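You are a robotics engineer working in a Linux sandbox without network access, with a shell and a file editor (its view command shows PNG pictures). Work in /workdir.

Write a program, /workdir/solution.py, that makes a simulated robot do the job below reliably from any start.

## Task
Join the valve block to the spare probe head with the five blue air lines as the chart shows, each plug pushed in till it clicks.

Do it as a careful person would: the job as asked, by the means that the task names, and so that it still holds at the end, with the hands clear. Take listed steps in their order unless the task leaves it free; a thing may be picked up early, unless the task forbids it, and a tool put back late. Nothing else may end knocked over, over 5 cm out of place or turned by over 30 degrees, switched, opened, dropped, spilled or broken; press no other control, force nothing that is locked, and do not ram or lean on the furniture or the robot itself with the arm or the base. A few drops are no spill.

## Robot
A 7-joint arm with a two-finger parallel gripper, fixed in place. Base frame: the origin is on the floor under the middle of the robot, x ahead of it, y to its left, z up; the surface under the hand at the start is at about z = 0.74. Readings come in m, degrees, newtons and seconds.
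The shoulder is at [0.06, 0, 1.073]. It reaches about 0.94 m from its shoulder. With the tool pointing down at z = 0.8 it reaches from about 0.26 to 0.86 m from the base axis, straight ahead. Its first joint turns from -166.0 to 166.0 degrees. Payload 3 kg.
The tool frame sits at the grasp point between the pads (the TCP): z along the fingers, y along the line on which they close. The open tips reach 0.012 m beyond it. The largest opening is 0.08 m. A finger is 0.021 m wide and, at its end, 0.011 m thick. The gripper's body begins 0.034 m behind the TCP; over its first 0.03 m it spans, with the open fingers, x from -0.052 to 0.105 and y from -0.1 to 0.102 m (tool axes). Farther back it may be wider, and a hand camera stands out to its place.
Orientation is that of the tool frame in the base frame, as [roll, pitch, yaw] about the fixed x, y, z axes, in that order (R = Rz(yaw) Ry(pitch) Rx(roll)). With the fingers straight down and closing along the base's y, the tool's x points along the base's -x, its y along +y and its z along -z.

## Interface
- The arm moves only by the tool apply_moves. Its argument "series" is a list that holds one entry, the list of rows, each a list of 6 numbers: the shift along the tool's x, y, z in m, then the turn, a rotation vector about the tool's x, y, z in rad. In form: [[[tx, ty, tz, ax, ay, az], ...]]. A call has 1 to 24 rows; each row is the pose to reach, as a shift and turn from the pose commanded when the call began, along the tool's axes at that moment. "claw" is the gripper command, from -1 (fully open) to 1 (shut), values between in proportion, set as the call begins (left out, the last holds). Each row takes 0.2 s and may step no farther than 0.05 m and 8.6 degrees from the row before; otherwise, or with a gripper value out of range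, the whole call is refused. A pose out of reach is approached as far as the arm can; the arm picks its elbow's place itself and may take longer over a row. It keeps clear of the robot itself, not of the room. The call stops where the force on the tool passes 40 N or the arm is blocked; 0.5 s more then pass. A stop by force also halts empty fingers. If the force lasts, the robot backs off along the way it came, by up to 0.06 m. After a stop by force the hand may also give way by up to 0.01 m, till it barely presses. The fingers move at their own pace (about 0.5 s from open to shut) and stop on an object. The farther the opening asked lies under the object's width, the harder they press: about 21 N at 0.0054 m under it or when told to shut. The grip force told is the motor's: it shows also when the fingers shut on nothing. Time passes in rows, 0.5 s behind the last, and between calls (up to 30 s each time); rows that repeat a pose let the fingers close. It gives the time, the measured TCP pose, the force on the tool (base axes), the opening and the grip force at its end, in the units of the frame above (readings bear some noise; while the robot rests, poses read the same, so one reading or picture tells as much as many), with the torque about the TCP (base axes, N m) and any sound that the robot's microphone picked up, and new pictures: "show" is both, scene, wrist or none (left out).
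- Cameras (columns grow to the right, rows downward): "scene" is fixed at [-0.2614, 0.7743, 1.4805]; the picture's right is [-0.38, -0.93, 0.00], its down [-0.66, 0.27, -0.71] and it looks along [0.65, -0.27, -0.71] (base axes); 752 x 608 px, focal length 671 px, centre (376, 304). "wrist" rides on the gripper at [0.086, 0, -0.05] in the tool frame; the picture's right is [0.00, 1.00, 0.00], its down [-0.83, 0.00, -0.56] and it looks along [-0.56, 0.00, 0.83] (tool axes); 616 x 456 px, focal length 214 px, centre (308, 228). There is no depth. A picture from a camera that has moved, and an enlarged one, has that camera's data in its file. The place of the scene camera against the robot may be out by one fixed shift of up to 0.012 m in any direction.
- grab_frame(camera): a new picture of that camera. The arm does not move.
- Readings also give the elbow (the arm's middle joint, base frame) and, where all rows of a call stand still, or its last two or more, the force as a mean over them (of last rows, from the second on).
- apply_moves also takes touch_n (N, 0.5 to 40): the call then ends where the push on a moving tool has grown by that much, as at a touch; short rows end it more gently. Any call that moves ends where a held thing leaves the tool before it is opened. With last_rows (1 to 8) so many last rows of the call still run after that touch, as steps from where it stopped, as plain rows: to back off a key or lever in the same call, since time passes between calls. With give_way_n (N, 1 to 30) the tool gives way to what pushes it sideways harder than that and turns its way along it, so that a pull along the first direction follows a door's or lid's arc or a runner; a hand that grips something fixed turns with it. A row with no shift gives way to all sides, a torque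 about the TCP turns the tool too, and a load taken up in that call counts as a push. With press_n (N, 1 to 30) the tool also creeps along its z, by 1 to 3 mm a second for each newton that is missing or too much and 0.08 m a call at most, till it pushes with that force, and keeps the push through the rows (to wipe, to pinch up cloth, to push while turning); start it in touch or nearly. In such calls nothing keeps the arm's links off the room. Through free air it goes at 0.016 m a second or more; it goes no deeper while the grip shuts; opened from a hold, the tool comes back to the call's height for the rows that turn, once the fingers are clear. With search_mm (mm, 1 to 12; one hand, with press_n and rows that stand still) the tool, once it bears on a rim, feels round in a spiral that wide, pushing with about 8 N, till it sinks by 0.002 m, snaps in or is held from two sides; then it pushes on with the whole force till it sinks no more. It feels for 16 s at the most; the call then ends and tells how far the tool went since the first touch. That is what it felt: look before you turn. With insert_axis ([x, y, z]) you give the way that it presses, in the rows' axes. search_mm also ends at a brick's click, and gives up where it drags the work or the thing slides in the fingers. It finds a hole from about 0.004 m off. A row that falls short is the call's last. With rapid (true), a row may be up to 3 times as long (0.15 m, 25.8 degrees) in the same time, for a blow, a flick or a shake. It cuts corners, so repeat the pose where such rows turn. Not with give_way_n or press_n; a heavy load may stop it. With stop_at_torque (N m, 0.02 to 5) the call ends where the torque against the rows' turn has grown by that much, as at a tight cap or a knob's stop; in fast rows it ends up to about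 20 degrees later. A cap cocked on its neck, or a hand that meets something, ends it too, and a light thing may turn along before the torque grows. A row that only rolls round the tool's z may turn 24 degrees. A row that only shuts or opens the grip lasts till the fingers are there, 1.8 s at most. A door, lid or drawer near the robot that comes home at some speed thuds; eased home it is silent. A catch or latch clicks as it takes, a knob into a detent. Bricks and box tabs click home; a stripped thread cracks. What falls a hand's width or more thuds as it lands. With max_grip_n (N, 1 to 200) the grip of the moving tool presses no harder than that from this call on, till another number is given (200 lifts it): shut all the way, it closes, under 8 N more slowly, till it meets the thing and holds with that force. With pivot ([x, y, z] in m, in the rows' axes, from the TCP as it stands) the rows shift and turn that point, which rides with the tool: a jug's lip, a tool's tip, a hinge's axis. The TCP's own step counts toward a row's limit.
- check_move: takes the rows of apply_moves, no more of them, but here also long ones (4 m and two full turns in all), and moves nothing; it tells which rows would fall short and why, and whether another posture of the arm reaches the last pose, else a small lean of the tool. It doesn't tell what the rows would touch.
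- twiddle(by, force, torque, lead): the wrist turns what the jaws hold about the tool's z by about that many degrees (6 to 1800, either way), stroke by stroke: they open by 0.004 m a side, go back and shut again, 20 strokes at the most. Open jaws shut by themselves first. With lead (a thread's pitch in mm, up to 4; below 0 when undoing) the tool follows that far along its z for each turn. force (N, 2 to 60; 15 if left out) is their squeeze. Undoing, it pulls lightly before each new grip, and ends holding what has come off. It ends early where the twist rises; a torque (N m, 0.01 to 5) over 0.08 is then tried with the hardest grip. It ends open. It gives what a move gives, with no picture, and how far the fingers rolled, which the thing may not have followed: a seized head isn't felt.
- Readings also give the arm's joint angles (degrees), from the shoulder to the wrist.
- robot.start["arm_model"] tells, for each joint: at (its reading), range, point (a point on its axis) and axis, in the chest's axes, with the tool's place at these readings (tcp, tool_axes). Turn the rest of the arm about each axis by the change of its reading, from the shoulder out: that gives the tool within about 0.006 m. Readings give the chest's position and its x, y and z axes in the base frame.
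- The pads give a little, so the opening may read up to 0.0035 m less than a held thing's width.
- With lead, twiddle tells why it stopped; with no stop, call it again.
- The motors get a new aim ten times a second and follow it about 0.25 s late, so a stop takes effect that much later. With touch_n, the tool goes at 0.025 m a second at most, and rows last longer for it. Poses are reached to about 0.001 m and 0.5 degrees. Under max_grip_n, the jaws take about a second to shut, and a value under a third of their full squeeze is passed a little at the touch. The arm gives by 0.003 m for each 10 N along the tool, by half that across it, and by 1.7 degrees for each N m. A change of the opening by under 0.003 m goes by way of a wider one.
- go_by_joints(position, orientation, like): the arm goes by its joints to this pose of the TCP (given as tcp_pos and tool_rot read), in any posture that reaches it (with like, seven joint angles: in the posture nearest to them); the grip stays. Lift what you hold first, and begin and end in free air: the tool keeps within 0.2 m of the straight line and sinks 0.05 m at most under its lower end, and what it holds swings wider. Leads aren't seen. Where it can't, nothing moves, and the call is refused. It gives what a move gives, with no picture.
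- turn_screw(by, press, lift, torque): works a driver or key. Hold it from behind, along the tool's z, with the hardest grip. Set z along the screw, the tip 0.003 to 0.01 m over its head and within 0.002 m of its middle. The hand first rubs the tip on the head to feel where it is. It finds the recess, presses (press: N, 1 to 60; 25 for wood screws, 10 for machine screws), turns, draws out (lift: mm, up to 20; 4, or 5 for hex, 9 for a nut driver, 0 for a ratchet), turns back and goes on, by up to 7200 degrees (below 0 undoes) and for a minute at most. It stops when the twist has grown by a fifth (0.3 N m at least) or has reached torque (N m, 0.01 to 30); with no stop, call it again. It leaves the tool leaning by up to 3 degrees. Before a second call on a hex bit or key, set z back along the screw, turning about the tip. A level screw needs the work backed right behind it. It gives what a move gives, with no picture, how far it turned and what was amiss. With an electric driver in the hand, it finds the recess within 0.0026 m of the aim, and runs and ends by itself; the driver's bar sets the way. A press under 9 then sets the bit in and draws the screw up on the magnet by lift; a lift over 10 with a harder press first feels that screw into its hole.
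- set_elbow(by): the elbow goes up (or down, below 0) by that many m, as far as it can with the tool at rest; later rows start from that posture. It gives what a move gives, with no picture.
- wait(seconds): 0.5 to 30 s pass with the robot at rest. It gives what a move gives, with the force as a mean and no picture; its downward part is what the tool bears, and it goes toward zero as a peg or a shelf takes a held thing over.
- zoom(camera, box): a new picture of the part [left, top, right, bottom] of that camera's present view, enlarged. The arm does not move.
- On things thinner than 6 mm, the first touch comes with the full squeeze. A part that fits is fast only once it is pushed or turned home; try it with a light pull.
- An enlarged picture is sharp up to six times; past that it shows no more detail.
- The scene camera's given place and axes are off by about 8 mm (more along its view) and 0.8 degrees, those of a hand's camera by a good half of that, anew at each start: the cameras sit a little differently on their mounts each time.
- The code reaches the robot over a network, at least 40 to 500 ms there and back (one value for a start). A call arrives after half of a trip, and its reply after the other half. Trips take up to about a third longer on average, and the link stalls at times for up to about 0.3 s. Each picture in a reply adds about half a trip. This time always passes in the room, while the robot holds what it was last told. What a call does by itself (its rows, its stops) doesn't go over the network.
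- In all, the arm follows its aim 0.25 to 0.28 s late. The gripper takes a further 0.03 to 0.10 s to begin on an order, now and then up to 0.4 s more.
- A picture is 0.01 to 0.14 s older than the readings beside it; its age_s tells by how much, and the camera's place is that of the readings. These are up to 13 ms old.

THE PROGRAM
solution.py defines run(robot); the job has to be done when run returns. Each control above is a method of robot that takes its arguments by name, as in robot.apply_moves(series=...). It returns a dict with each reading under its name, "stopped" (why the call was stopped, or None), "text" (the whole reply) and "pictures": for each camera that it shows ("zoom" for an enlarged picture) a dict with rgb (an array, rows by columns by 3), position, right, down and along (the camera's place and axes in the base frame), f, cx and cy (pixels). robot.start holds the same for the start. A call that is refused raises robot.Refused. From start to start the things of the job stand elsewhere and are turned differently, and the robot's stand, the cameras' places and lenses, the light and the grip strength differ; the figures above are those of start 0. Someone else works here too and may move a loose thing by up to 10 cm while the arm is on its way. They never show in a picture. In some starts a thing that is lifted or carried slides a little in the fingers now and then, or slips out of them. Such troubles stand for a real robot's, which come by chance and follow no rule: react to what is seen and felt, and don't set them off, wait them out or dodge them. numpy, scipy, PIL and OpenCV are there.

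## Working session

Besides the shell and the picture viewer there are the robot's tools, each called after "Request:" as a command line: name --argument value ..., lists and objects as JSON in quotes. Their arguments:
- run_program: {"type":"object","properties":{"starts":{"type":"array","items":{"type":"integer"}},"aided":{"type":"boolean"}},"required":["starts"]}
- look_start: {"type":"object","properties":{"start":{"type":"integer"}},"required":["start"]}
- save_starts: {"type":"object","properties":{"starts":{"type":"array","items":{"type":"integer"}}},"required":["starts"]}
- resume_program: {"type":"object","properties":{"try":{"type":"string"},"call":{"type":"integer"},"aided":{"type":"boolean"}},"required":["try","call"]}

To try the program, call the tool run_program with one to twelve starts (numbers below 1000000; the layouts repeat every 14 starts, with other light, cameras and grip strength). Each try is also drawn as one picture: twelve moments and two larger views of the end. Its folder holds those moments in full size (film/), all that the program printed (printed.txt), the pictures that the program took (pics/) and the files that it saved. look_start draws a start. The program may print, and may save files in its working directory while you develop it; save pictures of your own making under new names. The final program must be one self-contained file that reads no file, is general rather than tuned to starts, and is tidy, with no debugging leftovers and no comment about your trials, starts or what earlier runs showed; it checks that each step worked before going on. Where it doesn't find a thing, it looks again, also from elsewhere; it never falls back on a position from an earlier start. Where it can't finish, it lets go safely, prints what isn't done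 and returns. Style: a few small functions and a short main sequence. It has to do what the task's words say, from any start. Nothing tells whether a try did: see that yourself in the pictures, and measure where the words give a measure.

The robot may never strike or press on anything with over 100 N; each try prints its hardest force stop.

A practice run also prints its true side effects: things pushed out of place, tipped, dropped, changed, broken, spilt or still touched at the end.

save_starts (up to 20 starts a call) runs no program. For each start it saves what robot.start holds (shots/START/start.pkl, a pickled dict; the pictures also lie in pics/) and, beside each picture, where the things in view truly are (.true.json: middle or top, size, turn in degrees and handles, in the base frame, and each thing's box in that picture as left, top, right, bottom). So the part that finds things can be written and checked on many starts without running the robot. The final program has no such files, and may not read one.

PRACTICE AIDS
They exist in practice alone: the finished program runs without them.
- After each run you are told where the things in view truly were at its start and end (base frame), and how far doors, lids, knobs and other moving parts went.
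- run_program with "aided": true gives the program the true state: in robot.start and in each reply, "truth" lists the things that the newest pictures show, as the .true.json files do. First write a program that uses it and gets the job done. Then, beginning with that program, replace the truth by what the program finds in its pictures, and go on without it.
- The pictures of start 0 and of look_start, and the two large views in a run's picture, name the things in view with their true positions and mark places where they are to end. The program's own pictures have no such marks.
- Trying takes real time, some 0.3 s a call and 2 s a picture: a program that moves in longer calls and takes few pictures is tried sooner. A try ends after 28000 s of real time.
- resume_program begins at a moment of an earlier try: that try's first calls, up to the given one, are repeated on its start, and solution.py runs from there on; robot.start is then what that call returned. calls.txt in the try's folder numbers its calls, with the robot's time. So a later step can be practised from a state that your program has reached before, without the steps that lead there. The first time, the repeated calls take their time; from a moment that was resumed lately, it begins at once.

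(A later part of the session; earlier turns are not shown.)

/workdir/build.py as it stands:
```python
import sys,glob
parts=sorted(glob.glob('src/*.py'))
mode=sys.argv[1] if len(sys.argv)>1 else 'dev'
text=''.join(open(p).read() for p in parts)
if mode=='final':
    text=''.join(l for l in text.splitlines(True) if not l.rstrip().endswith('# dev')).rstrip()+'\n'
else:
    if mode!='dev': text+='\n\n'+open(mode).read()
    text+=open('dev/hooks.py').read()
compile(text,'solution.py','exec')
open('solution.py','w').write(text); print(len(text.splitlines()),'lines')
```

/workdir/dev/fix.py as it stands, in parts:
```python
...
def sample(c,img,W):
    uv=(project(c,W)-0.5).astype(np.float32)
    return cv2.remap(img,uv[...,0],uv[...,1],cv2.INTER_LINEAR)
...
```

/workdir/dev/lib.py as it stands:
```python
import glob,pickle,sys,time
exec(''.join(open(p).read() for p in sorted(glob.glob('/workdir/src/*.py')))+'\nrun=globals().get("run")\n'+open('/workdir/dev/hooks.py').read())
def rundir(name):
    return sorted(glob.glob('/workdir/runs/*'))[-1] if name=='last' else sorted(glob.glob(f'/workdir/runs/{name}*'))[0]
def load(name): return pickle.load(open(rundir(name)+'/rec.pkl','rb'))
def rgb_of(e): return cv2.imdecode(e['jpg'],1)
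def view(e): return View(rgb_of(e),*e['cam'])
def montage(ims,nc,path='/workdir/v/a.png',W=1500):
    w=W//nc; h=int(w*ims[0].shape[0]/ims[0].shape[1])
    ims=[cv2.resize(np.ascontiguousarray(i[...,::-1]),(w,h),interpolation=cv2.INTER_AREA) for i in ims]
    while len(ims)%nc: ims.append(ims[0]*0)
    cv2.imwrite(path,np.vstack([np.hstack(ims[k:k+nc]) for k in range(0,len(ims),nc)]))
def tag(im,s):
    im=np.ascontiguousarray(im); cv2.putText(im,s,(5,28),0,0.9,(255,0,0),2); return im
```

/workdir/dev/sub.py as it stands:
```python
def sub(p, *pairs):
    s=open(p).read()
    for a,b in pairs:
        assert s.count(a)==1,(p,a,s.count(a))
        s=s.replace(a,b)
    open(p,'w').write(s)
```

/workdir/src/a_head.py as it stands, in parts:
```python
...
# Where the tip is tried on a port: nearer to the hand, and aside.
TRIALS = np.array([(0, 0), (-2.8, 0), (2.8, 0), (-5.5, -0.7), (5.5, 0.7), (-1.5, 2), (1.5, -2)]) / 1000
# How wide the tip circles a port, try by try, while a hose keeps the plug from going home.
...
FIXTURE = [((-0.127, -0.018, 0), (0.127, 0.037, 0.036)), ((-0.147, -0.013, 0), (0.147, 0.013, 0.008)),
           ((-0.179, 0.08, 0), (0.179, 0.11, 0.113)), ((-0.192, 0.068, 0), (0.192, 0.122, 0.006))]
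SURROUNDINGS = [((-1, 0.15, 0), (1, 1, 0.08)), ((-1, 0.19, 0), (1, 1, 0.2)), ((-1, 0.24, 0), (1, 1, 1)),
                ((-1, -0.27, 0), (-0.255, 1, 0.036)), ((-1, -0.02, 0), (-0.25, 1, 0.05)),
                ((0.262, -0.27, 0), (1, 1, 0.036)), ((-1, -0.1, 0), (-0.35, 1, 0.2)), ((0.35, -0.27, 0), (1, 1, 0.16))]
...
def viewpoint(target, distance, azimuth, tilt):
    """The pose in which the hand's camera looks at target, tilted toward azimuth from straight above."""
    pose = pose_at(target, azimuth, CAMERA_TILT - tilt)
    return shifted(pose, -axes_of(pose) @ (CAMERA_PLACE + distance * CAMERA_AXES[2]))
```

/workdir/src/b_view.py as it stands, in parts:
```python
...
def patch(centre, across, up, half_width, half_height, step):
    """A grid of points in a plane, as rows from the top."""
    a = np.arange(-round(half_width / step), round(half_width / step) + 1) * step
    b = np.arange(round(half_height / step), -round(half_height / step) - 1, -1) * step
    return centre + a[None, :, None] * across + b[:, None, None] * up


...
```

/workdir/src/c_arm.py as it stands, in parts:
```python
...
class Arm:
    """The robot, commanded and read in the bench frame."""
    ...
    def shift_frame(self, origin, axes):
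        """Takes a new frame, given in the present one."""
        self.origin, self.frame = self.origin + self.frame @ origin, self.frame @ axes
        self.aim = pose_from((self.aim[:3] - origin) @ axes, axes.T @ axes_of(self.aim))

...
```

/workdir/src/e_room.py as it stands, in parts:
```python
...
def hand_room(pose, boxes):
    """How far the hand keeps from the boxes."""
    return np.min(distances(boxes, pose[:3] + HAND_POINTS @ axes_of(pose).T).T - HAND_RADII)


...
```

```bash
cd /workdir; for r in 017_start16 019_start16 020_start16 021_start16 022_start16 023_start16 028_start58 030_start58 031_start58; do echo "== $r"; grep -v "<pic" runs/$r/log.txt | sed 's/ q \[.*el [0-9.]*//; s/  */ /g' | cut -c1-150 | tail -18; done; cat dev/e4.py dev/e6.py; cat dev/resume.py dev/mkres.py
```

```text
== 017_start16
 [50 run] [-193.6 5.2 22.7] [30 0 12] miss 0.8 0.0 F [ 1.8 -0.2 -0.3] gap 11.7
 [51 run] [-195.1 5.5 21.6] [30 0 12] miss 1.9 0.1 F [ 3.8 0.3 -0.7] gap 11.7
 [52 run] [-195.8 5.9 21.4] [30 0 12] miss 2.6 0.2 F [ 4.9 0. -0.7] gap 11.7
 [54 run] [-196.8 6.7 20.6] [30 0 12] miss 3.9 0.2 F [ 6.4 0.3 -0.9] gap 11.7
 [56 run] [-198. 6.8 20.4] [30 0 12] miss 4.7 0.3 F [ 8.7 0.3 -1.2] gap 11.7
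 [57 run] [-198.6 7.7 20.9] [30 0 12] miss 5.7 0.4 F [10.5 0.9 -1.2] gap 11.7
 [58 run] [-199.7 7.4 20. ] [30 0 12] miss 6.8 0.5 F [12.3 0.5 -1.3] gap 11.7
 [60 run] [-200.3 8.2 19.8] [30 0 12] miss 8.2 0.5 F [13.2 0.9 -1.4] gap 11.7
 [61 run] [-201.4 9. 19.9] [29 0 12] miss 9.0 0.7 F [16.2 1. -0.4] gap 11.8
 [62 run] [-203.9 10.8 19.9] [29 1 12] miss 9.2 0.6 F [17.3 1.6 -0.4] gap 11.7
 [64 run] [-204.9 10.4 19.6] [29 1 12] miss 9.9 0.7 F [18.4 2.3 -1.5] gap 11.7
 [65 run] [-206.9 11.4 20.1] [29 1 12] miss 10.0 0.7 F [18. 2.2 -1. ] gap 11.7
 [67 run] [-208.8 10.8 20.5] [29 1 12] miss 9.6 0.7 F [17.7 2. -1.2] gap 11.7
 [68 run] [-210.2 11.1 20.3] [29 1 12] miss 10.3 0.7 F [18.8 2.6 -1.2] gap 11.7
 [70 run] [-212.3 11.8 20.4] [29 1 12] miss 10.4 0.8 F [18.6 2.7 -1.5] gap 11.8
== 019_start16
 [41 run] [-184.7 8.8 64.5] [24 0 4] miss 2.0 0.3 F [-0.7 -1.7 1.4] gap 24.0
 [42 run] [-191.1 6.3 47.1] [25 2 7] miss 15.1 3.4 F [ -6.2 -12.2 18.9] gap 24.0
 [44 creep] [-189.3 3.4 31.9] [26 3 9] miss 21.3 4.8 F [-11.3 -20.7 21.6] gap 24.0
 [45 run] [-189.4 4.3 30.4] [26 4 10] miss 39.7 5.6 F [-0.6 -0.8 1. ] gap 24.0 stopped in row 5: touch
 [47 run] [-188.9 4.4 30.4] [26 4 9] miss 0.5 0.5 F [-0.5 -1.7 0.6] gap 0.0
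 [48 run] [-188.9 5. 36.1] [26 3 9] miss 0.8 0.7 F [ 0. -0.1 -0.5] gap 0.0
 [50 run] [-181.8 17.2 28.8] [25 13 16] miss 5.8 2.4 F [1.5 0.1 1.5] gap 0.1 stopped in row 9: the force on the tool passed its limit at 40 N (the rea
 [53 run] [-177.1 35.3 25.7] [22 22 20] miss 0.5 0.3 F [-0.4 0.7 -0.4] gap 0.0
 [54 run] [-176.3 45.1 29. ] [20 26 20] miss 1.9 0.4 F [-2.7 -1.6 -0.4] gap 0.0
 [56 run] [-177.7 46.4 28.8] [20 26 20] miss 1.1 0.4 F [-1.4 -1.4 0.8] gap 0.0
== 020_start16
 [41 run] [-184.2 9.7 90.5] [24 0 4] miss 1.8 0.1 F [0.2 0.6 0. ] gap 22.4
 [46 run] [-186.6 7.9 61.1] [24 0 5] miss 17.6 0.8 F [-1.1 -2.5 2.4] gap 22.4 stopped in row 20: touch
 [47 report] [-185.7 7.3 61.5] [24 0 4] miss 1.1 0.6 F [-1.9 -2.1 2.5] gap 22.4
F [-2.6143 0.9687 -2.5762] M [ 0.223 0.2346 -0.1861] r0 [ 0.0294 -0.0736 -0.0575] dir [-0.6887 0.2552 -0.6787] corner [ 0.0377 -0.0675 -0.0454]
 [49 rise] [-185.3 9.4 100.3] [24 0 4] miss 2.0 1.0 F [-0.2 0.5 0. ] gap 22.4
 [50 run] [-181.8 9. 89.9] [ 5 0 -1] miss 1.3 0.8 F [ 0.6 -0.1 -0.5] gap 22.4
 [53 run] [-181.1 9.7 79.1] [5 0 0] miss 37.2 0.3 F [ 0.2 -0.9 2.2] gap 22.4 stopped in row 10: touch
 [54 report] [-180.8 9.3 80. ] [5 0 0] miss 1.0 0.6 F [ 0.2 -1.4 3.1] gap 22.4
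F [ 0.1202 1.4872 -3.0897] M [ 0.2729 0.0454 -0.0397] r0 [ 0.0069 -0.0712 -0.034 ] dir [ 0.035 0.4335 -0.9005] corner [ 0.009 -0.071 -0.0325]
 [56 rise] [-180.4 8.7 97.5] [ 5 0 -1] miss 2.8 1.1 F [-0.1 -0.2 0.4] gap 22.4
== 021_start16
 [41 run] [-186.4 8.4 84.4] [22 20 0] miss 1.5 0.1 F [ 0.1 0.2 -0.2] gap 23.9
 [45 run] [-185.9 8.2 35.9] [22 20 0] miss 1.0 0.1 F [-0.7 -0.4 -0.7] gap 23.9
 [46 creep] [-186.1 7.5 31.6] [22 20 0] miss 2.0 0.1 F [-0.2 0.3 0.1] gap 23.9
 [50 run] [-184.7 8.2 15.1] [22 20 0] miss 2.5 0.1 F [ 0.1 -0.4 1.4] gap 23.9
 [51 run] [-184.7 8.2 15.1] [22 20 0] miss 2.2 0.1 F [ 1.3 -0.7 3. ] gap 13.4
 [53 run] [-184. 8.1 19.2] [22 20 0] miss 0.6 0.1 F [ 1.2 0.2 -0.2] gap 13.4
0.0077
 [55 run] [-181.5 21. 24.5] [22 26 10] miss 1.2 0.1 F [-0.1 -1.1 -0.3] gap 13.4
0.0114
 [57 run] [-177.5 35. 26. ] [22 32 19] miss 0.5 0.6 F [ 1.4 -2. -1.3] gap 13.4
0.0038
 [58 run] [-174.5 44.9 28. ] [20 35 20] miss 1.2 0.3 F [ 3.3 -2.6 -2.6] gap 13.4
 [60 run] [-175.5 45. 27.3] [20 35 20] miss 2.0 0.4 F [ 5. -3.4 -2.1] gap 13.4
 [61 run] [-176.9 45.1 26. ] [20 35 20] miss 3.1 0.4 F [ 6.6 -4.3 -2.3] gap 13.5
 [63 run] [-177.9 45.3 25.5] [20 35 20] miss 4.2 0.5 F [ 7.8 -4.7 -3.1] gap 13.5
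 [64 run] [-178.9 45.6 25.4] [20 35 19] miss 5.0 0.6 F [10.3 -5.8 -3.4] gap 13.2
 [65 run] [-180.8 45.4 23.9] [20 35 19] miss 6.1 0.7 F [13.6 -7.2 -3.6] gap 13.6
 [67 run] [-181.3 45.9 23.3] [20 35 19] miss 7.5 0.8 F [15.8 -8.7 -4.3] gap 13.6
== 022_start16
[4.7, -16.9, -3.8]
[4.9, -17.4, -4.0]
0.0055
 [111 run] [-169.5 45.1 37.2] [30 40 20] miss 5.0 0.2 F [ 5.6 -4.5 -3.4] gap 13.2
0.0056
 [113 run] [-163.1 45.4 56.1] [60 45 11] miss 10.1 0.7 F [-0.3 -0.3 0. ] gap 0.1 stopped in row 8: the held thing left the tool
0.0141
 [115 run] [-138.8 49.9 58. ] [89 45 0] miss 1.2 0.8 F [-0.9 0.4 -0.5] gap 0.1
0.0121
 [118 run] [-119.5 52.4 54.9] [89 45 0] miss 0.7 0.8 F [-0.3 -0. -0.1] gap 0.1
== 023_start16
 [41 run] [-195.4 5.7 98.2] [30 0 12] miss 1.8 0.1 F [-0.1 1.2 0.1] gap 20.1
 [43 run] [-167.5 11.5 107.1] [28 35 0] miss 1.7 0.1 F [-0.7 -0.3 -0.7] gap 20.1
 [47 run] [-167.7 11.9 37. ] [28 35 0] miss 1.3 0.2 F [-0.4 0.8 0.3] gap 20.1
 [49 creep] [-167.5 11.8 33.6] [28 35 0] miss 2.4 0.1 F [-0. 0. -0.1] gap 20.1
 [52 run] [-165.8 11. 16.3] [28 35 0] miss 2.6 0.2 F [-2.2 0.9 2.6] gap 20.0
 [54 run] [-165.2 11.1 16.3] [28 35 0] miss 2.4 0.3 F [ 0.7 -0.4 3.9] gap 2.4
 [55 run] [-165.1 11.4 18.2] [28 35 0] miss 0.8 0.2 F [ 0.5 -0.3 0.2] gap 2.4
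0.0008
 [57 run] [-163.7 25.5 19.8] [25 35 10] miss 3.2 0.5 F [ 8.5 -2.3 -0.4] gap 2.6
0.0053
 [59 run] [-158.1 36.4 24.1] [22 38 19] miss 5.1 0.8 F [10.1 -5.3 -2.3] gap 2.6
0.0033
 [60 run] [-155.5 41.9 27.7] [20 42 23] miss 7.1 1.3 F [ 10.4 -15.8 -4.9] gap 2.6
 [62 run] [-155.8 42.6 27.8] [20 42 22] miss 7.6 1.8 F [ 13.3 -15.7 -3.5] gap 2.6
 [64 run] [-156.3 42.8 27.3] [20 42 22] miss 8.8 1.9 F [ 14.1 -14.1 -3.4] gap 2.6
 [65 run] [-156.8 43.5 26.4] [20 42 22] miss 10.1 2.2 F [ 16.8 -15.7 -2.4] gap 2.6
 [66 run] [-157.4 43.9 25.6] [20 43 22] miss 11.6 2.3 F [ 21.9 -17.1 -3.6] gap 2.6
 [68 run] [-158.2 44.7 25. ] [20 43 22] miss 12.6 2.5 F [ 25.2 -19.1 -5.1] gap 2.4
== 028_start58
refused True it found no way there; nothing moved
 [3 run] [ -87.2 -436.7 477.3] [-136 0 0] miss 1.4 0.0 F [-1.1 0.4 -0.6] gap 79.9
straight would fall short: row 1, 3, 4 (row 1: the arm would meet the robot's body; short by 0.01 m and 0.0 degrees; another posture of the arm reache
refused True it found no way there; nothing moved
 [4 run] [ -87.4 -436.7 481.2] [-136 0 0] miss 74.9 0.0 F [-0.4 -0.3 -0.1] gap 79.9 out of reach, approached as far as the arm can: row 1 (row 1: the 
straight would fall short: row 1, 3, 4 (row 1: the arm would meet the robot's body; short by 0.027 m and 0.0 degrees; another posture of the arm reach
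refused True it found no way there; nothing moved
 [6 run] [ -87.4 -436.8 481.1] [-136 0 0] miss 80.1 0.0 F [0.4 1.1 0.4] gap 79.9 out of reach, approached as far as the arm can: row 1 (row 1: the arm
straight would fall short: row 1, 2, 3, 4 (row 1: the arm would meet the robot's body; short by 0.027 m and 0.0 degrees; another posture of the arm re
refused True it found no way there; nothing moved
 [8 run] [ -87.4 -436.8 481.1] [-136 0 0] miss 80.0 0.0 F [ 0.6 -0.1 0.5] gap 79.9 out of reach, approached as far as the arm can: row 1 (row 1: the a
straight would fall short: row 1, 3, 4 (row 1: the arm would meet the robot's body; short by 0.027 m and 0.0 degrees; another posture of the arm reach
refused True it found no way there; nothing moved
== 030_start58
45 would fall short: row 6 (row 6: the arm would meet the robot's body; short by 0.03 m and 0.0 degrees; another 
90 would fall short: row 5, 6 (row 5: the arm would meet the robot's body; short by 0.004 m and 0.0 degrees; anot
135 every row is in reach
180 every row is in reach
225 every row is in reach
270 would fall short: row 1, 2, 3, 4, 5, 6 (row 1: the arm would meet the robot's body; short by 0.02 m and 0.0 de
315 would fall short: row 1, 2, 3, 4, 5, 6 (row 1: the arm would meet the robot's body; short by 0.017 m and 0.0 d
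 [5 run] [ -87.2 -436.1 396. ] [-136 0 0] miss 0.1 0.0 F [ 0.2 -0.8 -0.5] gap 79.9 out of reach, approached as far as the arm can: row 1
[-0.0909, -0.1165, 1.3397]
straight would fall short: row 2, 3, 4 (row 2: the arm would meet the robot's body; short by 0.076 m and 0.0 degrees; another posture of the arm reach
refused True it found no way there; nothing moved
 [7 run] [ -87.2 -436.1 396. ] [-136 0 0] miss 0.0 0.0 F [0.5 0.2 0. ] gap 79.9 out of reach, approached as far as the arm can: row 1
[-0.0909, -0.1165, 1.3397]
straight would fall short: row 2, 3, 4 (row 2: the arm would meet the robot's body; short by 0.076 m and 0.0 degrees; another posture of the arm reach
refused True it found no way there; nothing moved
 [10 swing] [ -87.4 -436.4 396.1] [-136 0 0] miss 0.3 0.2 F [ 0. 0. -0.1] gap 79.9
swung True
refused True it found no way there; nothing moved
== 031_start58
 [10 swing] [-121.3 -720.1 1025.1] [-86 -3 -85] miss 0.0 0.0 F [-0.5 -1.1 -0.5] gap 79.9
 [12 swing] [ 136.3 -643.4 1240.5] [ -88 -4 -131] miss 0.0 0.0 F [-0.3 -0.4 -1. ] gap 79.9
 [14 swing] [ 151.2 -556.2 1250.7] [-130 -25 -139] miss 0.0 0.0 F [-0.1 0.2 0.1] gap 79.9
 [16 swing] [ 192.6 -476.6 1257. ] [-179 -39 -155] miss 0.0 0.0 F [0.4 0.3 0.5] gap 79.9
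 [18 swing] [ 256.5 -416.3 1258.7] [124 -45 180] miss 0.0 0.0 F [-0.4 -0.4 0.1] gap 79.9
 [19 swing] [ 92.1 -171. 1083.7] [ 149 -90 -155] miss 0.0 0.0 F [ 0.9 -0.2 0.3] gap 79.9
 [21 swing] [ 20.6 -65.6 774.4] [-56 -45 0] miss 0.0 0.0 F [ 0. 0.1 -0.5] gap 79.9
 [23 swing] [ 63.1 -129. 466.9] [-56 0 0] miss 0.0 0.0 F [-0.2 -0.5 0.5] gap 79.9
 [25 swing] [ -0. -140.2 299.3] [-90 0 0] miss 0.0 0.0 F [ 0.1 0.1 -0.2] gap 79.9
 [26 swing_to] [ -0. -139.8 300.6] [-90 0 -1] miss 0.6 0.5 F [ 0.3 0.6 -0.2] gap 79.9
 [28 from_near] [ -0.8 1.2 244.6] [-90 4 0] miss 2.4 0.1 F [-0.1 -0.4 0.5] gap 79.9
 [31 from_near] [-11.9 36.9 211.1] [-135 9 0] miss 1.3 0.2 F [ 0.5 -0.6 0.4] gap 79.9
 [34 from_near] [ -1.5 -35.3 206.8] [-90 -14 0] miss 1.5 0.3 F [ 0.5 -0.1 -0.5] gap 79.9
 [37 from_near] [ 12.1 35.9 210.5] [-45 9 0] miss 0.8 0.3 F [ 0.3 -0.3 0.2] gap 79.9
 [40 from_near] [ -0.7 42.7 210.2] [-90 14 0] miss 1.3 0.3 F [-0.5 -0.6 -0.3] gap 79.9
calibrate 40 0.43 [ 1.3 3.2 -6. 0.4 -0.1 -3. -1.4 2.6 -0.2 -124.9 -1.3 2.7 -0.4 -133.8]
 [43 from_there] [ 20.7 -23.3 298.9] [-90 -24 0] miss 1.2 0.2 F [-0.3 0.6 -0.5] gap 79.9
digits [2 4 1 5 3] [0.99 0.99 0.99 0.98 0.61] [0.79 0.58 0.71 0.75 0.61]
def run(robot):
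    robot.start.setdefault("pictures", {})
    robot.start["pictures"]["wrist"] = robot.grab_frame(camera="wrist")["pictures"]["wrist"]
    arm = Arm(robot)
    arm.set_frame(np.array([0.36995177, 0.6481775, 0.74007344]), np.array([[0.70837358, 0.70583771, 0], [-0.70583771, 0.70837358, 0], [0, 0, 1.]]))
    arm.mount = np.array([0.00567581, 0.00272927, 0.00130834, 0.00210265, -0.01034363, -0.00056297])
    a, u = 0.0007, -0.0112
    held = Plug(np.array([a + u, 0, a - u]) * 0.7071, unit([1, 0, 1]))
    port, az = PORTS[4], -115
    for d in (3.5, 1.5, 5, 0.5, 6, -1, 3.5):
        p = port + level(az) * d / 1000
        arm.go(upright(held, p + 0.004 * Z, az), step=0.004)
        arm.sounds.clear()
        out = []
        for depth in (2, 5, 8, 11, 14, 17, 20):
            t = upright(held, p - depth / 1000 * Z, az)
            arm.nudge(t[:3] - arm.aim[:3])
            off = (arm.pose - upright(held, port, az))[:3] * 1000
            f = arm.force
            out.append(f"{depth}: z{off[2]:.1f} a{off @ level(az):.1f} l{off @ level(az + 90):.1f} F{f[2]:.1f}/{f @ level(az):.1f}/{f @ level(az + 90):.1f} {'SNAP' * arm.heard('snap')}")
            if f[2] > (7 if arm.heard("snap") else 20) or (f[2] > 9 and off[2] > -2): break
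        log("push", d, " | ".join(out))
        log("seen", describe(in_hand(arm, held)))
        arm.sounds.clear()
        arm.move(upright(held, p + 0.010 * Z, az), step=0.002)
        log("out", arm.sounds, arm.force)
        log("seen", describe(in_hand(arm, held)))
def resumed(robot, origin, frame, mount):
    robot.start.setdefault("pictures", {})
    robot.start["pictures"]["wrist"] = robot.grab_frame(camera="wrist")["pictures"]["wrist"]
    robot.start["pictures"]["scene"] = robot.grab_frame(camera="scene")["pictures"]["scene"]
    arm = Arm(robot)
    arm.shift_frame(np.array(origin), np.array(frame))
    arm.mount = np.array(mount)
    return arm
def scene_at(arm, point, half=75):
    c = arm.view_of(arm.robot.start['pictures']['scene'], np.zeros(6))
    px = c.project(np.array(point))
    r = arm.robot.zoom(camera='scene', box=[int(v) for v in np.r_[px - [half, half * 0.8], px + [half, half * 0.8]]])
    record(arm, arm.view_of(r['pictures']['zoom'], np.zeros(6)), r, 'sc')
def run(robot):
    arm = resumed(robot, [0.19333435, 0.61268584, 0.73960838], [[0.7070204, 0.70719316, 0], [-0.70719316, 0.7070204, 0], [0, 0, 1.]], [-0.0008651, 0.00155398, -0.00041962, -0.00119266, 0.004155, 0.00269108])
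    grasp = pose_at([-0.1665, 0.0115, 0.0158], 28, 35, 0)
    arm.move(shifted(arm.aim, 0.03 * Z), step=0.015, claw=claw_for(0.02))
    arm.go(shifted(grasp, 0.09 * Z), step=0.015)
    arm.move(shifted(grasp, 0.021 * Z), step=0.004, touch_n=4)
    arm.creep(shifted(grasp, 0.017 * Z))
    arm.move(shifted(arm.aim, (grasp - arm.pose)[:3] - 0.001 * Z), step=0.0015, touch_n=4)
    arm.open_to(0)
    arm.nudge(0.004 * Z)
    arm.look(np.array([-0.14, 0.03, 0]), 0.06)
    stages = [[-0.166, 0.025, 0.022, 25, 35, 10], [-0.162, 0.038, 0.027, 22, 38, 20], [-0.158, 0.047, 0.032, 20, 42, 24]]
    for s in stages:
        log(hand_room(np.array(s), FIXTURE))
        arm.move(np.array(s), step=0.003, touch_n=15)
    for k in range(16):
        arm.nudge(0.002 * level(170))
        if np.linalg.norm(arm.force) > 30 or arm.gap < 0.001: break
        if k % 5 == 0: arm.look(np.array([-0.12, 0.03, 0]), 0.06)
    arm.look(np.array([-0.12, 0.03, 0]), 0.06)
def resumed(robot, origin, frame, mount):
    robot.start.setdefault("pictures", {})
    robot.start["pictures"]["wrist"] = robot.grab_frame(camera="wrist")["pictures"]["wrist"]
    robot.start["pictures"]["scene"] = robot.grab_frame(camera="scene")["pictures"]["scene"]
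    arm = Arm(robot)
    arm.shift_frame(np.array(origin), np.array(frame))
    arm.mount = np.array(mount)
    return arm
def scene_at(arm, point, half=75):
    c = arm.view_of(arm.robot.start['pictures']['scene'], np.zeros(6))
    px = c.project(np.array(point))
    r = arm.robot.zoom(camera='scene', box=[int(v) for v in np.r_[px - [half, half * 0.8], px + [half, half * 0.8]]])
    record(arm, arm.view_of(r['pictures']['zoom'], np.zeros(6)), r, 'sc')
"""mkres.py RUN NTH_WIGGLE_GROUP_PIC [extra line]: writes dev/e14.py that goes on from the hover before that stall"""
exec(open('/workdir/dev/lib.py').read())
import re
name,pic=sys.argv[1],int(sys.argv[2]); R=load(name); L=open(rundir(name)+'/log.txt').read().splitlines()
i=next(i for i,l in enumerate(L) if l.startswith(f'  <pic {pic} '))
j=max(k for k in range(i) if L[k].startswith('held')); e=R[int(L[j-1].split()[1])]
al,up,pi=map(float,re.match(r'held \(along (\S+) up (\S+) y \S+ pitch (\S+) ',L[j]).groups())
az=round(e['pose'][3]/15)*15
calls=open(rundir(name)+'/calls.txt').read().splitlines()
print(e['time'],e['pose'].round(3),az,[c[:60] for c in calls if abs(float(re.findall(r'[\d.]+',c)[1])-e['time'])<1.2])
open('/workdir/dev/e14.py','w').write(f'''
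{sys.argv[3] if len(sys.argv)>3 else ""}
def run(robot):
    robot.start.setdefault("pictures", {{}})
    robot.start["pictures"]["wrist"] = robot.grab_frame(camera="wrist")["pictures"]["wrist"]
    robot.start["pictures"]["scene"] = robot.grab_frame(camera="scene")["pictures"]["scene"]
    arm = Arm(robot)
    arm.shift_frame(np.array({e['frame'][0].tolist()}), np.array({e['frame'][1].tolist()}))
    arm.mount = np.array({e['frame'][2].tolist()})
    held = Plug(np.array([{(al+up)/1414}, 0, {(al-up)/1414}]), np.array([np.sin(np.radians({45+pi})), 0, np.cos(np.radians({45+pi}))]))
    port = PORTS[np.linalg.norm(PORTS - arm.pose[:3], axis=1).argmin()]
    try: click_in(arm, held, port, {az}.0)
    except Setback as why: log("SETBACK", why)
    arm.look(port + 0.012 * Z, 0.04)
    print("".join(l for l in open("log.txt") if l.startswith(("push", "sweep", "trial", "wiggle", "SETB"))))
''')
```

```bash
cd /workdir; cat dev/lib.py | head -40; cat src/b_view.py | head -70; sed -n 1,30p runs/047_start142/calls.txt | cut -c1-110
```

```text
import glob,pickle,sys,time
exec(''.join(open(p).read() for p in sorted(glob.glob('/workdir/src/*.py')))+'\nrun=globals().get("run")\n'+open('/workdir/dev/hooks.py').read())
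def rundir(name):
    return sorted(glob.glob('/workdir/runs/*'))[-1] if name=='last' else sorted(glob.glob(f'/workdir/runs/{name}*'))[0]
def load(name): return pickle.load(open(rundir(name)+'/rec.pkl','rb'))
def rgb_of(e): return cv2.imdecode(e['jpg'],1)
def view(e): return View(rgb_of(e),*e['cam'])
def montage(ims,nc,path='/workdir/v/a.png',W=1500):
    w=W//nc; h=int(w*ims[0].shape[0]/ims[0].shape[1])
    ims=[cv2.resize(np.ascontiguousarray(i[...,::-1]),(w,h),interpolation=cv2.INTER_AREA) for i in ims]
    while len(ims)%nc: ims.append(ims[0]*0)
    cv2.imwrite(path,np.vstack([np.hstack(ims[k:k+nc]) for k in range(0,len(ims),nc)]))
def tag(im,s):
    im=np.ascontiguousarray(im); cv2.putText(im,s,(5,28),0,0.9,(255,0,0),2); return im
# ---------------------------------------------------------------- pictures

class View:
    """A picture and its camera; axes holds the rows right, down and along."""

    def __init__(self, rgb, place, axes, focal, centre):
        self.rgb, self.place, self.axes, self.focal, self.centre = rgb, place, axes, focal, centre
        colour = rgb.astype(np.float32)
        tint = (colour[..., 2] - colour[..., 0]) / (colour[..., 2] + colour[..., 0] + 20)
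        self.tint = tint - np.float32(np.median(np.append(tint[np.abs(tint) < 0.22], 0)))
        self.light = np.percentile(colour.max(2), 60)
        blue = np.clip((self.tint - 0.12) / 0.24, 0, 1)
        dark = np.clip((0.62 - colour.max(2) / self.light) / 0.2, 0, 1) * (1 - blue)
        self.blue, self.dark = (cv2.GaussianBlur(image.astype(np.float32), (0, 0), 0.6) for image in (blue, dark))

    def project(self, points):
        local = (points - self.place) @ self.axes.T
        return self.centre + self.focal * local[..., :2] / np.maximum(local[..., 2:], 1e-3)

    def on_level(self, pixels, height):
        rays = (pixels - self.centre) / self.focal @ self.axes[:2] + self.axes[2]
        return self.place + rays * (height - self.place[2]) / np.minimum(rays[..., 2:], -1e-3)

    def sample(self, image, points):
        """The image's values at a two-dimensional array of points; 0 outside the picture."""
        pixels = (self.project(points) - 0.5).astype(np.float32)
        return cv2.remap(image, pixels[..., 0], pixels[..., 1], cv2.INTER_LINEAR)


def patch(centre, across, up, half_width, half_height, step):
    """A grid of points in a plane, as rows from the top."""
    a = np.arange(-round(half_width / step), round(half_width / step) + 1) * step
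    b = np.arange(round(half_height / step), -round(half_height / step) - 1, -1) * step
    return centre + a[None, :, None] * across + b[:, None, None] * up


def remounted(place, axes, mount):
    """A camera's place and axes after a shift and turn along its own axes."""
    return place + mount[:3] @ axes, Rotation.from_rotvec(mount[3:]).as_matrix() @ axes


# ---------------------------------------------------------------- the fixture

def ring_response(tint, step):
    """High where a level picture shows a blue ring with no blue in or around it."""
    def around(radius):
        shifts = level(np.arange(0.0, 360, 30))[:, :2] * radius / step
        return np.stack([cv2.warpAffine(tint, np.c_[np.eye(2), s], tint.shape[::-1]) for s in shifts])
    on = around(RING_RADIUS)
    return np.minimum(np.sort(on - around(0.013), 0)[2:8].mean(0), np.sort(on, 0)[3] - cv2.blur(tint, (3, 3)))


def port_row_guesses(peaks, ports):
    """Origins and x axes under which two of the peaks are ports of this row."""
    pitch = ports[1, 0] - ports[0, 0]
    for a in peaks:
        for b in peaks:
            n = round(np.linalg.norm(b - a) / pitch)
            if 2 <= n <= 4 and abs(np.linalg.norm(b - a) - n * pitch) < 0.006:
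                axes = turn(Z, azimuth_of(b - a))
                for first in range(5 - n):
                    yield ((a + b) / 2 - axes @ (ports[first] + ports[first + n]) / 2), axes


def find_fixture(view, height, step=0.0015, reach=0.6):
    """Origin and axes of the bench frame in the view's frame."""
    middle = view.on_level(view.centre, height)
    responses, guesses = [], []
    for ports in (PORTS[:5], PORTS[5:]):
        grid = patch(middle + ports[0, 2] * Z, X, Y, reach, reach, step)
1 1.1 s apply_moves
2 5.1 s go_by_joints
3 7.6 s apply_moves
4 7.9 s zoom
5 10.4 s apply_moves
6 10.7 s zoom
7 14.0 s apply_moves
8 14.2 s zoom
9 16.7 s apply_moves
10 17.0 s zoom
11 19.3 s apply_moves
12 19.5 s zoom
13 22.4 s apply_moves
14 22.6 s zoom
15 23.0 s zoom
16 24.8 s apply_moves
17 25.9 s go_by_joints
18 28.2 s apply_moves
19 28.4 s zoom
20 28.9 s zoom
21 30.6 s apply_moves
22 30.9 s zoom
23 31.3 s zoom
24 38.6 s check_move
25 42.9 s apply_moves
26 43.1 s zoom
27 45.5 s apply_moves
28 45.7 s zoom
29 48.1 s apply_moves
30 49.6 s apply_moves
```

```bash
cd /workdir; cat src/e_room.py
```

```text
# ---------------------------------------------------------------- room for the hand

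def hand_spheres(step=0.015):
    """Centres and radii of spheres that fill the hand."""
    spheres = np.unique([(*point, radius) for (low, high), radius in zip(HAND, PADDING) for point in product(
        *(np.linspace(a, b, 2 + int((b - a) / step)) for a, b in zip(low, high)))], axis=0)
    return spheres[:, :3], spheres[:, 3]


HAND_POINTS, HAND_RADII = hand_spheres()


def distances(boxes, points):
    """For each of the points, how far it is from each of the boxes."""
    low, high = np.array(boxes).transpose(1, 0, 2)
    return np.linalg.norm(np.maximum(np.maximum(low - points[:, None], points[:, None] - high), 0), axis=2)


def hand_room(pose, boxes):
    """How far the hand keeps from the boxes."""
    return np.min(distances(boxes, pose[:3] + HAND_POINTS @ axes_of(pose).T).T - HAND_RADII)


def room_among(clutter, pose):
    """How far the hand keeps from the clutter's points."""
    return np.min(distances(HAND, (clutter - pose[:3]) @ axes_of(pose)) - PADDING)


def above_bench(pose, margin=0.0009):
    """The pose, raised if need be so that the hand keeps off the bench."""
    lowest = pose[2] + np.min(HAND_POINTS @ axes_of(pose)[2] - HAND_RADII)
    return shifted(pose, max(margin - lowest, 0) * Z)


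def grasp_of(plug):
    """The leaning grasp from which a quarter turn of the hand stands the plug on its tip."""
    pitch = np.degrees(np.arcsin(plug.axis[2]))
    up = np.cross(plug.axis, unit(np.cross(Z, plug.axis)))
    point = plug.point + 0.009 * up - 0.0022 * plug.axis
    return above_bench(pose_at(point, azimuth_of(plug.axis), 45 + np.clip(pitch, -15, 6)))


def other_grasps(plug, course):
    """Grasps of the plug or its hose that serve only to move it, each with how awkward it is."""
    spots = [(plug.point + along * plug.axis, plug.axis, 0) for along in (0.002, 0.012)]
    spots += [(course[k], course[k - 1] - course[k + 1], k / 10) for k in (4, 7, 10) if k + 1 < len(course)]
    turns = product((0, 180), (0, -20, 20), (0, -20, 15, 30), (0, -12, 12))
    for (point, axis, cost), (flip, yaw, lean, roll) in product(spots, turns):
        pose = pose_at(point, azimuth_of(axis) + flip + yaw, lean, roll)
        awkwardness = cost + abs(yaw) / 40 + abs(roll) / 6 + abs(lean) / 200
        yield above_bench(shifted(pose, -0.005 * axes_of(pose)[:, 2])), awkwardness


def slant_of(held):
    """The angle between the fingers and the plug that they hold."""
    return np.degrees(np.arctan2(held.axis[0], held.axis[2]))


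def upright(held, tip, azimuth):
    """The pose that holds the plug tip down at this point, the hand toward azimuth and its camera off the bench."""
    pose = pose_at(tip, azimuth, -min(slant_of(held), 49))
    return shifted(pose, -axes_of(pose) @ (held.point + TIP * held.axis))


def lying(held, place):
    """The pose that lays the held plug down like place."""
    way = np.sign(held.axis[0])
    lean = np.clip(np.degrees(np.arctan2(way * held.axis[2], way * held.axis[0])), -20, 45)
    pose = pose_at(place.point, azimuth_of(way * place.axis), lean)
    return above_bench(shifted(pose, 0.002 * Z - axes_of(pose) @ held.point), 0.002)


def places_around(anchor, bearings, skew, boxes):
    """Places on the mat where a plug can be taken well, with its hose running toward the anchor."""
    places = [Plug(anchor * [1, 1, 0] + radius * level(bearing) + LYING_HEIGHT * Z, level(bearing + skew))
              for bearing, radius in product(np.arange(*bearings, 4.0), np.arange(0.15, 0.2, 0.006))]
    return [place for place in places if place.point[1] > -0.205 and abs(place.point[0]) < 0.19
            and hand_room(grasp_of(place), boxes + SURROUNDINGS) > 0.015]


def leeway(place, boxes):
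    """The hand's room for taking a plug at this place, should the plug swing aside."""
    swung = (Plug(place.point, turn(Z, angle) @ place.axis) for angle in (-25, 25))
    return min(hand_room(grasp_of(plug), boxes + SURROUNDINGS) for plug in swung)


def clearness(place, clutter, wish):
    """High for a place that leaves the fingers room and lies near the point wished for."""
    return min(room_among(clutter, grasp_of(place)), 0.018) - 0.05 * np.linalg.norm(place.point - wish)


# ---------------------------------------------------------------- what lies on the mat

class Survey:
    """The loose plugs and the hoses that some views of the mat show."""
    MIDDLE, REACH = np.array([0.0, -0.10, 0.0]), (0.31, 0.20)

    def __init__(self, views, boxes):
        self.views, self.plugs = views, []
        found = [plug for view in views for plug in spot_plugs(view, self.MIDDLE + LYING_HEIGHT * Z, *self.REACH)
                 if distances(boxes, np.linspace(plug.point, view.place, 120)).min() > 0.003]
        for plug in sorted(found, key=lambda plug: -plug.score):
            if plug.score > 0.3 and all(np.linalg.norm(plug.point - other.point) > 0.011 for other in self.plugs):
                self.plugs.append(plug)
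        grid = patch(self.MIDDLE + 0.003 * Z, X, Y, *self.REACH, 0.0015)
        self.hoses = grid[self.blue_at(grid) > 0.6]
        self.courses = {id(plug): self.traced(plug) for plug in self.plugs}
        log("survey", *self.plugs)  # dev

    def blue_at(self, points):
        return np.max([view.sample(view.blue, points) for view in self.views], 0)

    def course(self, plug):
        return self.courses[id(plug)]

    def traced(self, plug, step=0.004):
        """The way that the plug's hose takes, as it appears on the level of the mat."""
        start = (plug.point - 0.012 * plug.axis) * [1, 1, 0] + 0.003 * Z
        paths, headings, gains = start[None, None], np.array([azimuth_of(-plug.axis)]), np.zeros(1)
        bends = np.array([-18, -10, -4, 0, 4, 10, 18])
        for k in range(round((HOSE - 0.02) / step)):
            turned = headings[:, None] + bends
            ends = paths[:, -1:] + step * level(turned)
            gained = (gains[:, None] + 0.97 ** k * (self.blue_at(ends) - (bends / 20) ** 2)).ravel()
            order = np.argsort(-gained)
            cells = np.round(np.c_[ends.reshape(-1, 3) / 0.001, turned.ravel() / 5])[order]
            kept = order[np.sort(np.unique(cells, axis=0, return_index=True)[1])[:120]]
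            paths = np.concatenate([paths[kept // len(bends)], ends.reshape(-1, 1, 3)[kept]], 1)
            headings, gains = turned.ravel()[kept], gained[kept]
        lost = np.convolve(self.blue_at(paths[:1])[0] < 0.3, np.ones(4), "valid") == 4
        return paths[0, :max(np.argmax(np.append(lost, True)), 1)]

    def leads_to(self, plug, port):
        """Whether the plug's hose rises over the valve block near this port."""
        top = self.views[0].on_level(self.views[0].project(port + 0.04 * Z), 0.003)
        return any(point[1] > 0.02 and np.linalg.norm(point - top) < 0.095 for point in self.course(plug))

    def clutter(self, plug, lifted):
        """Points on all that lies here, but for this plug's end of its line or, if it is lifted, the whole line."""
        course = self.course(plug)
        collar = patch(plug.point - 0.006 * plug.axis, plug.axis, np.cross(Z, plug.axis), 0.006, 0.003, 0.003)
        gone = np.vstack([*collar, course if lifted else course[:18]])
        points = [self.hoses[cKDTree(gone[:, :2]).query(self.hoses[:, :2])[0] > 0.006][::2], [[0, 1, 0]]]
        for other in self.plugs:
            if other is not plug and not (lifted and np.linalg.norm(other.point - gone[-1]) < 0.045):
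                middle = other.point + 0.008 * other.axis + 0.005 * Z
                points.append(patch(middle, other.axis, np.cross(Z, other.axis), 0.018, 0.006, 0.003).reshape(-1, 3))
        return np.vstack(points)
```

```bash
cd /workdir; python - <<'E'
exec(open('/workdir/dev/lib.py').read())
R=load('047_start142'); e=R[9]
open('dev/l2.py','w').write(f'''
def resumed(robot):
    robot.start.setdefault("pictures", {{}})
    robot.start["pictures"]["wrist"] = robot.grab_frame(camera="wrist")["pictures"]["wrist"]
    robot.start["pictures"]["scene"] = robot.grab_frame(camera="scene")["pictures"]["scene"]
    arm = Arm(robot)
    arm.shift_frame(np.array({e['frame'][0].tolist()}), np.array({e['frame'][1].tolist()}))
    arm.mount = np.array({e['frame'][2].tolist()})
    return arm
''')
v=view(R[4])
g=patch(np.array([0,0.035,0.003]),X,Y,0.21,0.04,0.0003)
im=np.stack([v.sample(v.rgb[...,c].astype(np.float32),g) for c in range(3)],-1).astype(np.uint8)
im=np.ascontiguousarray(im)
for y in np.arange(0,0.071,0.01): 
    r=int((0.075-y)/0.0003); cv2.line(im,(0,r),(30,r),(255,0,0)); cv2.putText(im,f'{y*1000:.0f}',(32,r+4),0,0.4,(255,0,0))
for x in np.arange(-0.2,0.21,0.02):
    c=int((x+0.21)/0.0003); cv2.putText(im,f'{x*1000:.0f}',(c-10,im.shape[0]-4),0,0.4,(255,0,0))
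cv2.imwrite('v/a.png',im[...,::-1]); print(v.place)
for p in [viewpoint(np.array([0.11,0.035,0.003]),0.17,az,t) for az in (0,15,30,-90) for t in (0,20,40)]:
    print(p.round(3), round(hand_room(p,FIXTURE+SURROUNDINGS),3))
E
```

```text
[-0.00066327 -0.02720038  0.2808    ]
[ 0.067  0.035  0.083  0.    34.2    0.   ] -0.015
[ 0.097  0.035  0.093  0.    14.2    0.   ] 0.006
[ 0.129  0.035  0.092  0.    -5.8    0.   ] 0.006
[ 0.068  0.024  0.083 15.    34.2    0.   ] -0.01
[ 0.097  0.032  0.093 15.    14.2    0.   ] 0.009
[ 0.128  0.04   0.092 15.    -5.8    0.   ] 0.0
[ 0.073  0.013  0.083 30.    34.2    0.   ] 0.0
[ 0.099  0.029  0.093 30.    14.2    0.   ] 0.01
[ 0.126  0.044  0.092 30.    -5.8    0.   ] 0.0
[  0.11    0.078   0.083 -90.     34.2     0.   ] -0.05
[  0.11    0.048   0.093 -90.     14.2     0.   ] 0.009
[  0.11    0.016   0.092 -90.     -5.8     0.   ] 0.041
```

View /workdir/v/a.png

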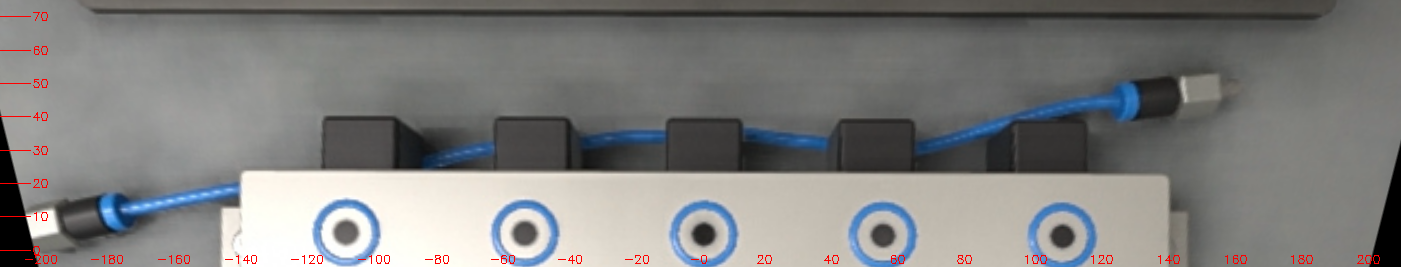

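```bash
cd /workdir; cp -r src old/src_ctx9a; python - <<'E'
exec(open('dev/sub.py').read())
sub('src/a_head.py',("TRIALS = np.array([(0, 0), (-2.8, 0), (2.8, 0), (-5.5, -0.7), (5.5, 0.7), (-1.5, 2), (1.5, -2)]) / 1000",
"TRIALS = np.array([(0, 0), (-2.8, 0), (2.8, 0), (-5.5, -0.7), (-1.5, 2), (-1.5, -2), (1.5, -2), (5.5, 0.7)]) / 1000"))
E
python build.py final; sed -n 70,200p src/b_view.py; cat src/f_setup.py
```

```text
1207 lines
        grid = patch(middle + ports[0, 2] * Z, X, Y, reach, reach, step)
        response = ring_response(view.sample(view.tint, grid), step)
        responses.append(ndimage.maximum_filter(response, 7))
        tops = (response == responses[-1]) & (response > 0.02)
        guesses += port_row_guesses(grid[tops][np.argsort(-response[tops])[:12]], ports)

    def support(guess):
        cells = ((guess[0] + PORTS @ guess[1].T - middle)[:, :2] * [1, -1] + reach) / step
        cells = np.clip(np.round(cells).astype(int), 0, len(responses[0]) - 1)
        found = np.array([responses[k // 5][row, col] for k, (col, row) in enumerate(cells)])
        return np.clip(found / 0.06, 0, 1).sum() + 0.1 * found.sum()

    best = max(guesses, key=support, default=None)
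    if best is None or support(best) < 5.5:
        raise Setback("the valve block and the probe head are not in view")
    return best


def ring_pixel(view, port, step=0.00025):
    """Where the picture shows the middle of the ring expected near port, or None."""
    grid = patch(port, X, Y, 0.023, 0.023, step)
    radius = np.linalg.norm(patch(np.zeros(3), X, Y, 0.012, 0.012, step), axis=2)
    model = np.exp(-((radius - RING_RADIUS) / 0.0012) ** 2).astype(np.float32)
    match = cv2.matchTemplate(view.sample(view.tint, grid), model, cv2.TM_CCOEFF_NORMED)
    if match.max() < 0.72:
        return None
    row, col = ndimage.center_of_mass(np.maximum(match - 0.85 * match.max(), 0))
    return view.project(port + step * ((col - len(match) // 2) * X - (row - len(match) // 2) * Y))


def is_open(view, port):
    """Whether the port shows its dark bore."""
    middles = patch(port, X, Y, 0.002, 0.002, 0.0005).reshape(-1, 1, 3)
    red = view.rgb[..., 0].astype(np.float32)
    bore, rim = (view.sample(red, middles + radius * level(np.arange(0.0, 360, 30))) + 5 for radius in (0.001, 0.005))
    return np.max(np.sort(rim, 1)[:, 2] / bore.max(1)) > 1.7


def calibrate(views):
    """The hand camera's mount error and the true ports, from rings seen in several poses."""
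    seen = [(view, k, ring_pixel(view, port)) for view in views for k, port in enumerate(PORTS)]
    seen = [s for s in seen if s[2] is not None]
    if len(seen) < 5 * len(views):
        raise Setback("too few ports are in view")

    def ports_of(q):
        return np.vstack([PORTS[:5] @ turn(Z, q[9]).T + q[6:9], PORTS[5:] @ turn(Z, q[13]).T + q[10:13]])

    def misfit(q):
        ports, errors = ports_of(q), []
        for view, k, pixel in seen:
            place, axes = remounted(view.place, view.axes, q[:6])
            local = axes @ (ports[k] - place)
            errors += list((view.centre + view.focal * local[:2] / local[2] - pixel) / 0.3)
        return np.r_[errors, q[:3] / 0.004, q[3:6] / 0.008, (q[8] - q[12]) / 0.001]

    fit = least_squares(misfit, np.zeros(14), loss="soft_l1", x_scale=[1e-3] * 9 + [0.1] + [1e-3] * 3 + [0.1])
    log("calibrate", len(seen), np.round(np.std(fit.fun), 2), np.round(fit.x * 1000, 1))  # dev
    if np.median(np.abs(fit.fun)) > 2:
        raise Setback("the views of the ports disagree")
    return fit.x[:6], ports_of(fit.x)


# ---------------------------------------------------------------- the chart

def digits(view, plane):
    """The digits on the five yellow tiles in this plane, from the left, each as a small picture."""
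    colour = view.sample(view.rgb, plane).astype(np.float32)
    yellow = view.sample(view.tint, plane) < -0.28
    tiles, count = ndimage.label(ndimage.binary_fill_holes(ndimage.binary_closing(yellow, np.ones((3, 13)))))
    sizes = np.bincount(tiles.ravel(), minlength=6)[1:]
    largest = np.argsort(-sizes)[:5]
    if count < 5 or sizes[largest[-1]] < 0.4 * sizes[largest[0]]:
        raise Setback("five yellow tiles are not in view")
    pictures = []
    for k in sorted(largest + 1, key=lambda k: np.nonzero(tiles == k)[1].mean()):
        inside = ndimage.binary_erosion(tiles == k, iterations=2)
        ink = inside & (colour.max(2) < 0.62 * np.percentile(colour[inside, 0], 80))
        rows, cols = np.nonzero(ink)
        scale = 8 / max(rows.std(), 1)
        warp = np.array([[scale, 0, 20 - scale * cols.mean()], [0, scale, 20 - scale * rows.mean()]])
        pictures.append(cv2.GaussianBlur(cv2.warpAffine(ink.astype(np.float32), warp, (40, 40)), (0, 0), 1).ravel())
    return np.array(pictures)


def match_digits(chart, labels):
    """For each of the chart's digits, which of the labels it is."""
    likeness = np.nan_to_num(np.corrcoef(chart, labels)[:5, 5:])
    order = linear_sum_assignment(-likeness)[1]
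    log("digits", order + 1, np.round(likeness[range(5), order], 2), np.round(np.sort(likeness, 1)[:, -2], 2))  # dev
    if np.sum(likeness.argmax(1) == order) < 4 or np.median(likeness[range(5), order]) < 0.8:
        raise Setback("the chart's digits are unclear")
    return order


# ---------------------------------------------------------------- getting ready

def first_that_works(step, variants):
    """The step's result with the first of the variants under which it meets no setback."""
    for variant in variants[:-1]:
        try:
            return step(*variant)
        except Setback as why:
            print(f"Looking again: {why}.")
    return step(*variants[-1])


def find_bench(arm):
    """Sets the arm's frame on the fixture, calibrates the hand's camera there and returns the ports."""
    def enter(pose):
        if not arm.swing_to(pose):
            arm.come_round(pose)
            arm.swing_to(pose)

    def from_afar(bearing):
        if bearing is None:
            return find_fixture(arm.view_of(arm.robot.start["pictures"]["scene"], np.zeros(6)), BENCH_HEIGHT)
        target = 0.6 * level(bearing) + BENCH_HEIGHT * Z
        enter(viewpoint(target, 0.42, bearing + 180, 25))
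        return find_fixture(arm.look(target, 0.25), BENCH_HEIGHT)

    def from_near(swing, further):
        enter(REST)
        arm.move(viewpoint(middle, 0.26 + further, FRONT + swing, 30))
        arm.shift_frame(*find_fixture(arm.look(PORTS, 0.06 + further), 0.0, reach=0.3))
        views = []
        for azimuth, tilt, distance in ((-45, 25, 0.22), (0, 48, 0.24), (45, 25, 0.22), (0, 20, 0.22)):
            arm.go(viewpoint(middle, distance + further, FRONT + swing + azimuth, tilt), slack=0.04)
            views.append(arm.look(PORTS, 0.02))
        return calibrate(views)

    middle = PORTS.mean(0)
    arm.rise(BENCH_HEIGHT + 0.25)
    arm.shift_frame(*first_that_works(from_afar, [(None,), (50,), (15,), (85,), (-20,), (-55,)]))
    arm.mount, ports = first_that_works(from_near, [(0, 0), (15, 0.03), (-15, 0.06)])
    origin, axes = ports[:5].mean(0) - PORTS[2], turn(Z, azimuth_of(ports[4] - ports[0]))
    arm.shift_frame(origin, axes)
    return (ports - origin) @ axes


def read_chart(arm):
    """For each valve from the left, the index of the port that the chart gives it."""
    def from_there(swing, tilt, distance):
        arm.move(viewpoint(np.array([0.02, 0.15, 0.14]), distance, FRONT + swing, tilt))
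        views = [arm.look(plane[::10, ::10].reshape(-1, 3), 0.01) for plane in planes]
        return 5 + match_digits(*map(digits, views, planes))

    planes = (patch(np.array([0.03, 0.23, 0.197]), X, unit([0, 0.63, 1]), 0.22, 0.06, 0.001),
              patch(np.array([0.0, 0.08, 0.098]), X, Z, 0.16, 0.018, 0.0005))
    return first_that_works(from_there, [(0, 58, 0.32), (-20, 64, 0.30), (20, 52, 0.30), (0, 68, 0.38)])
```

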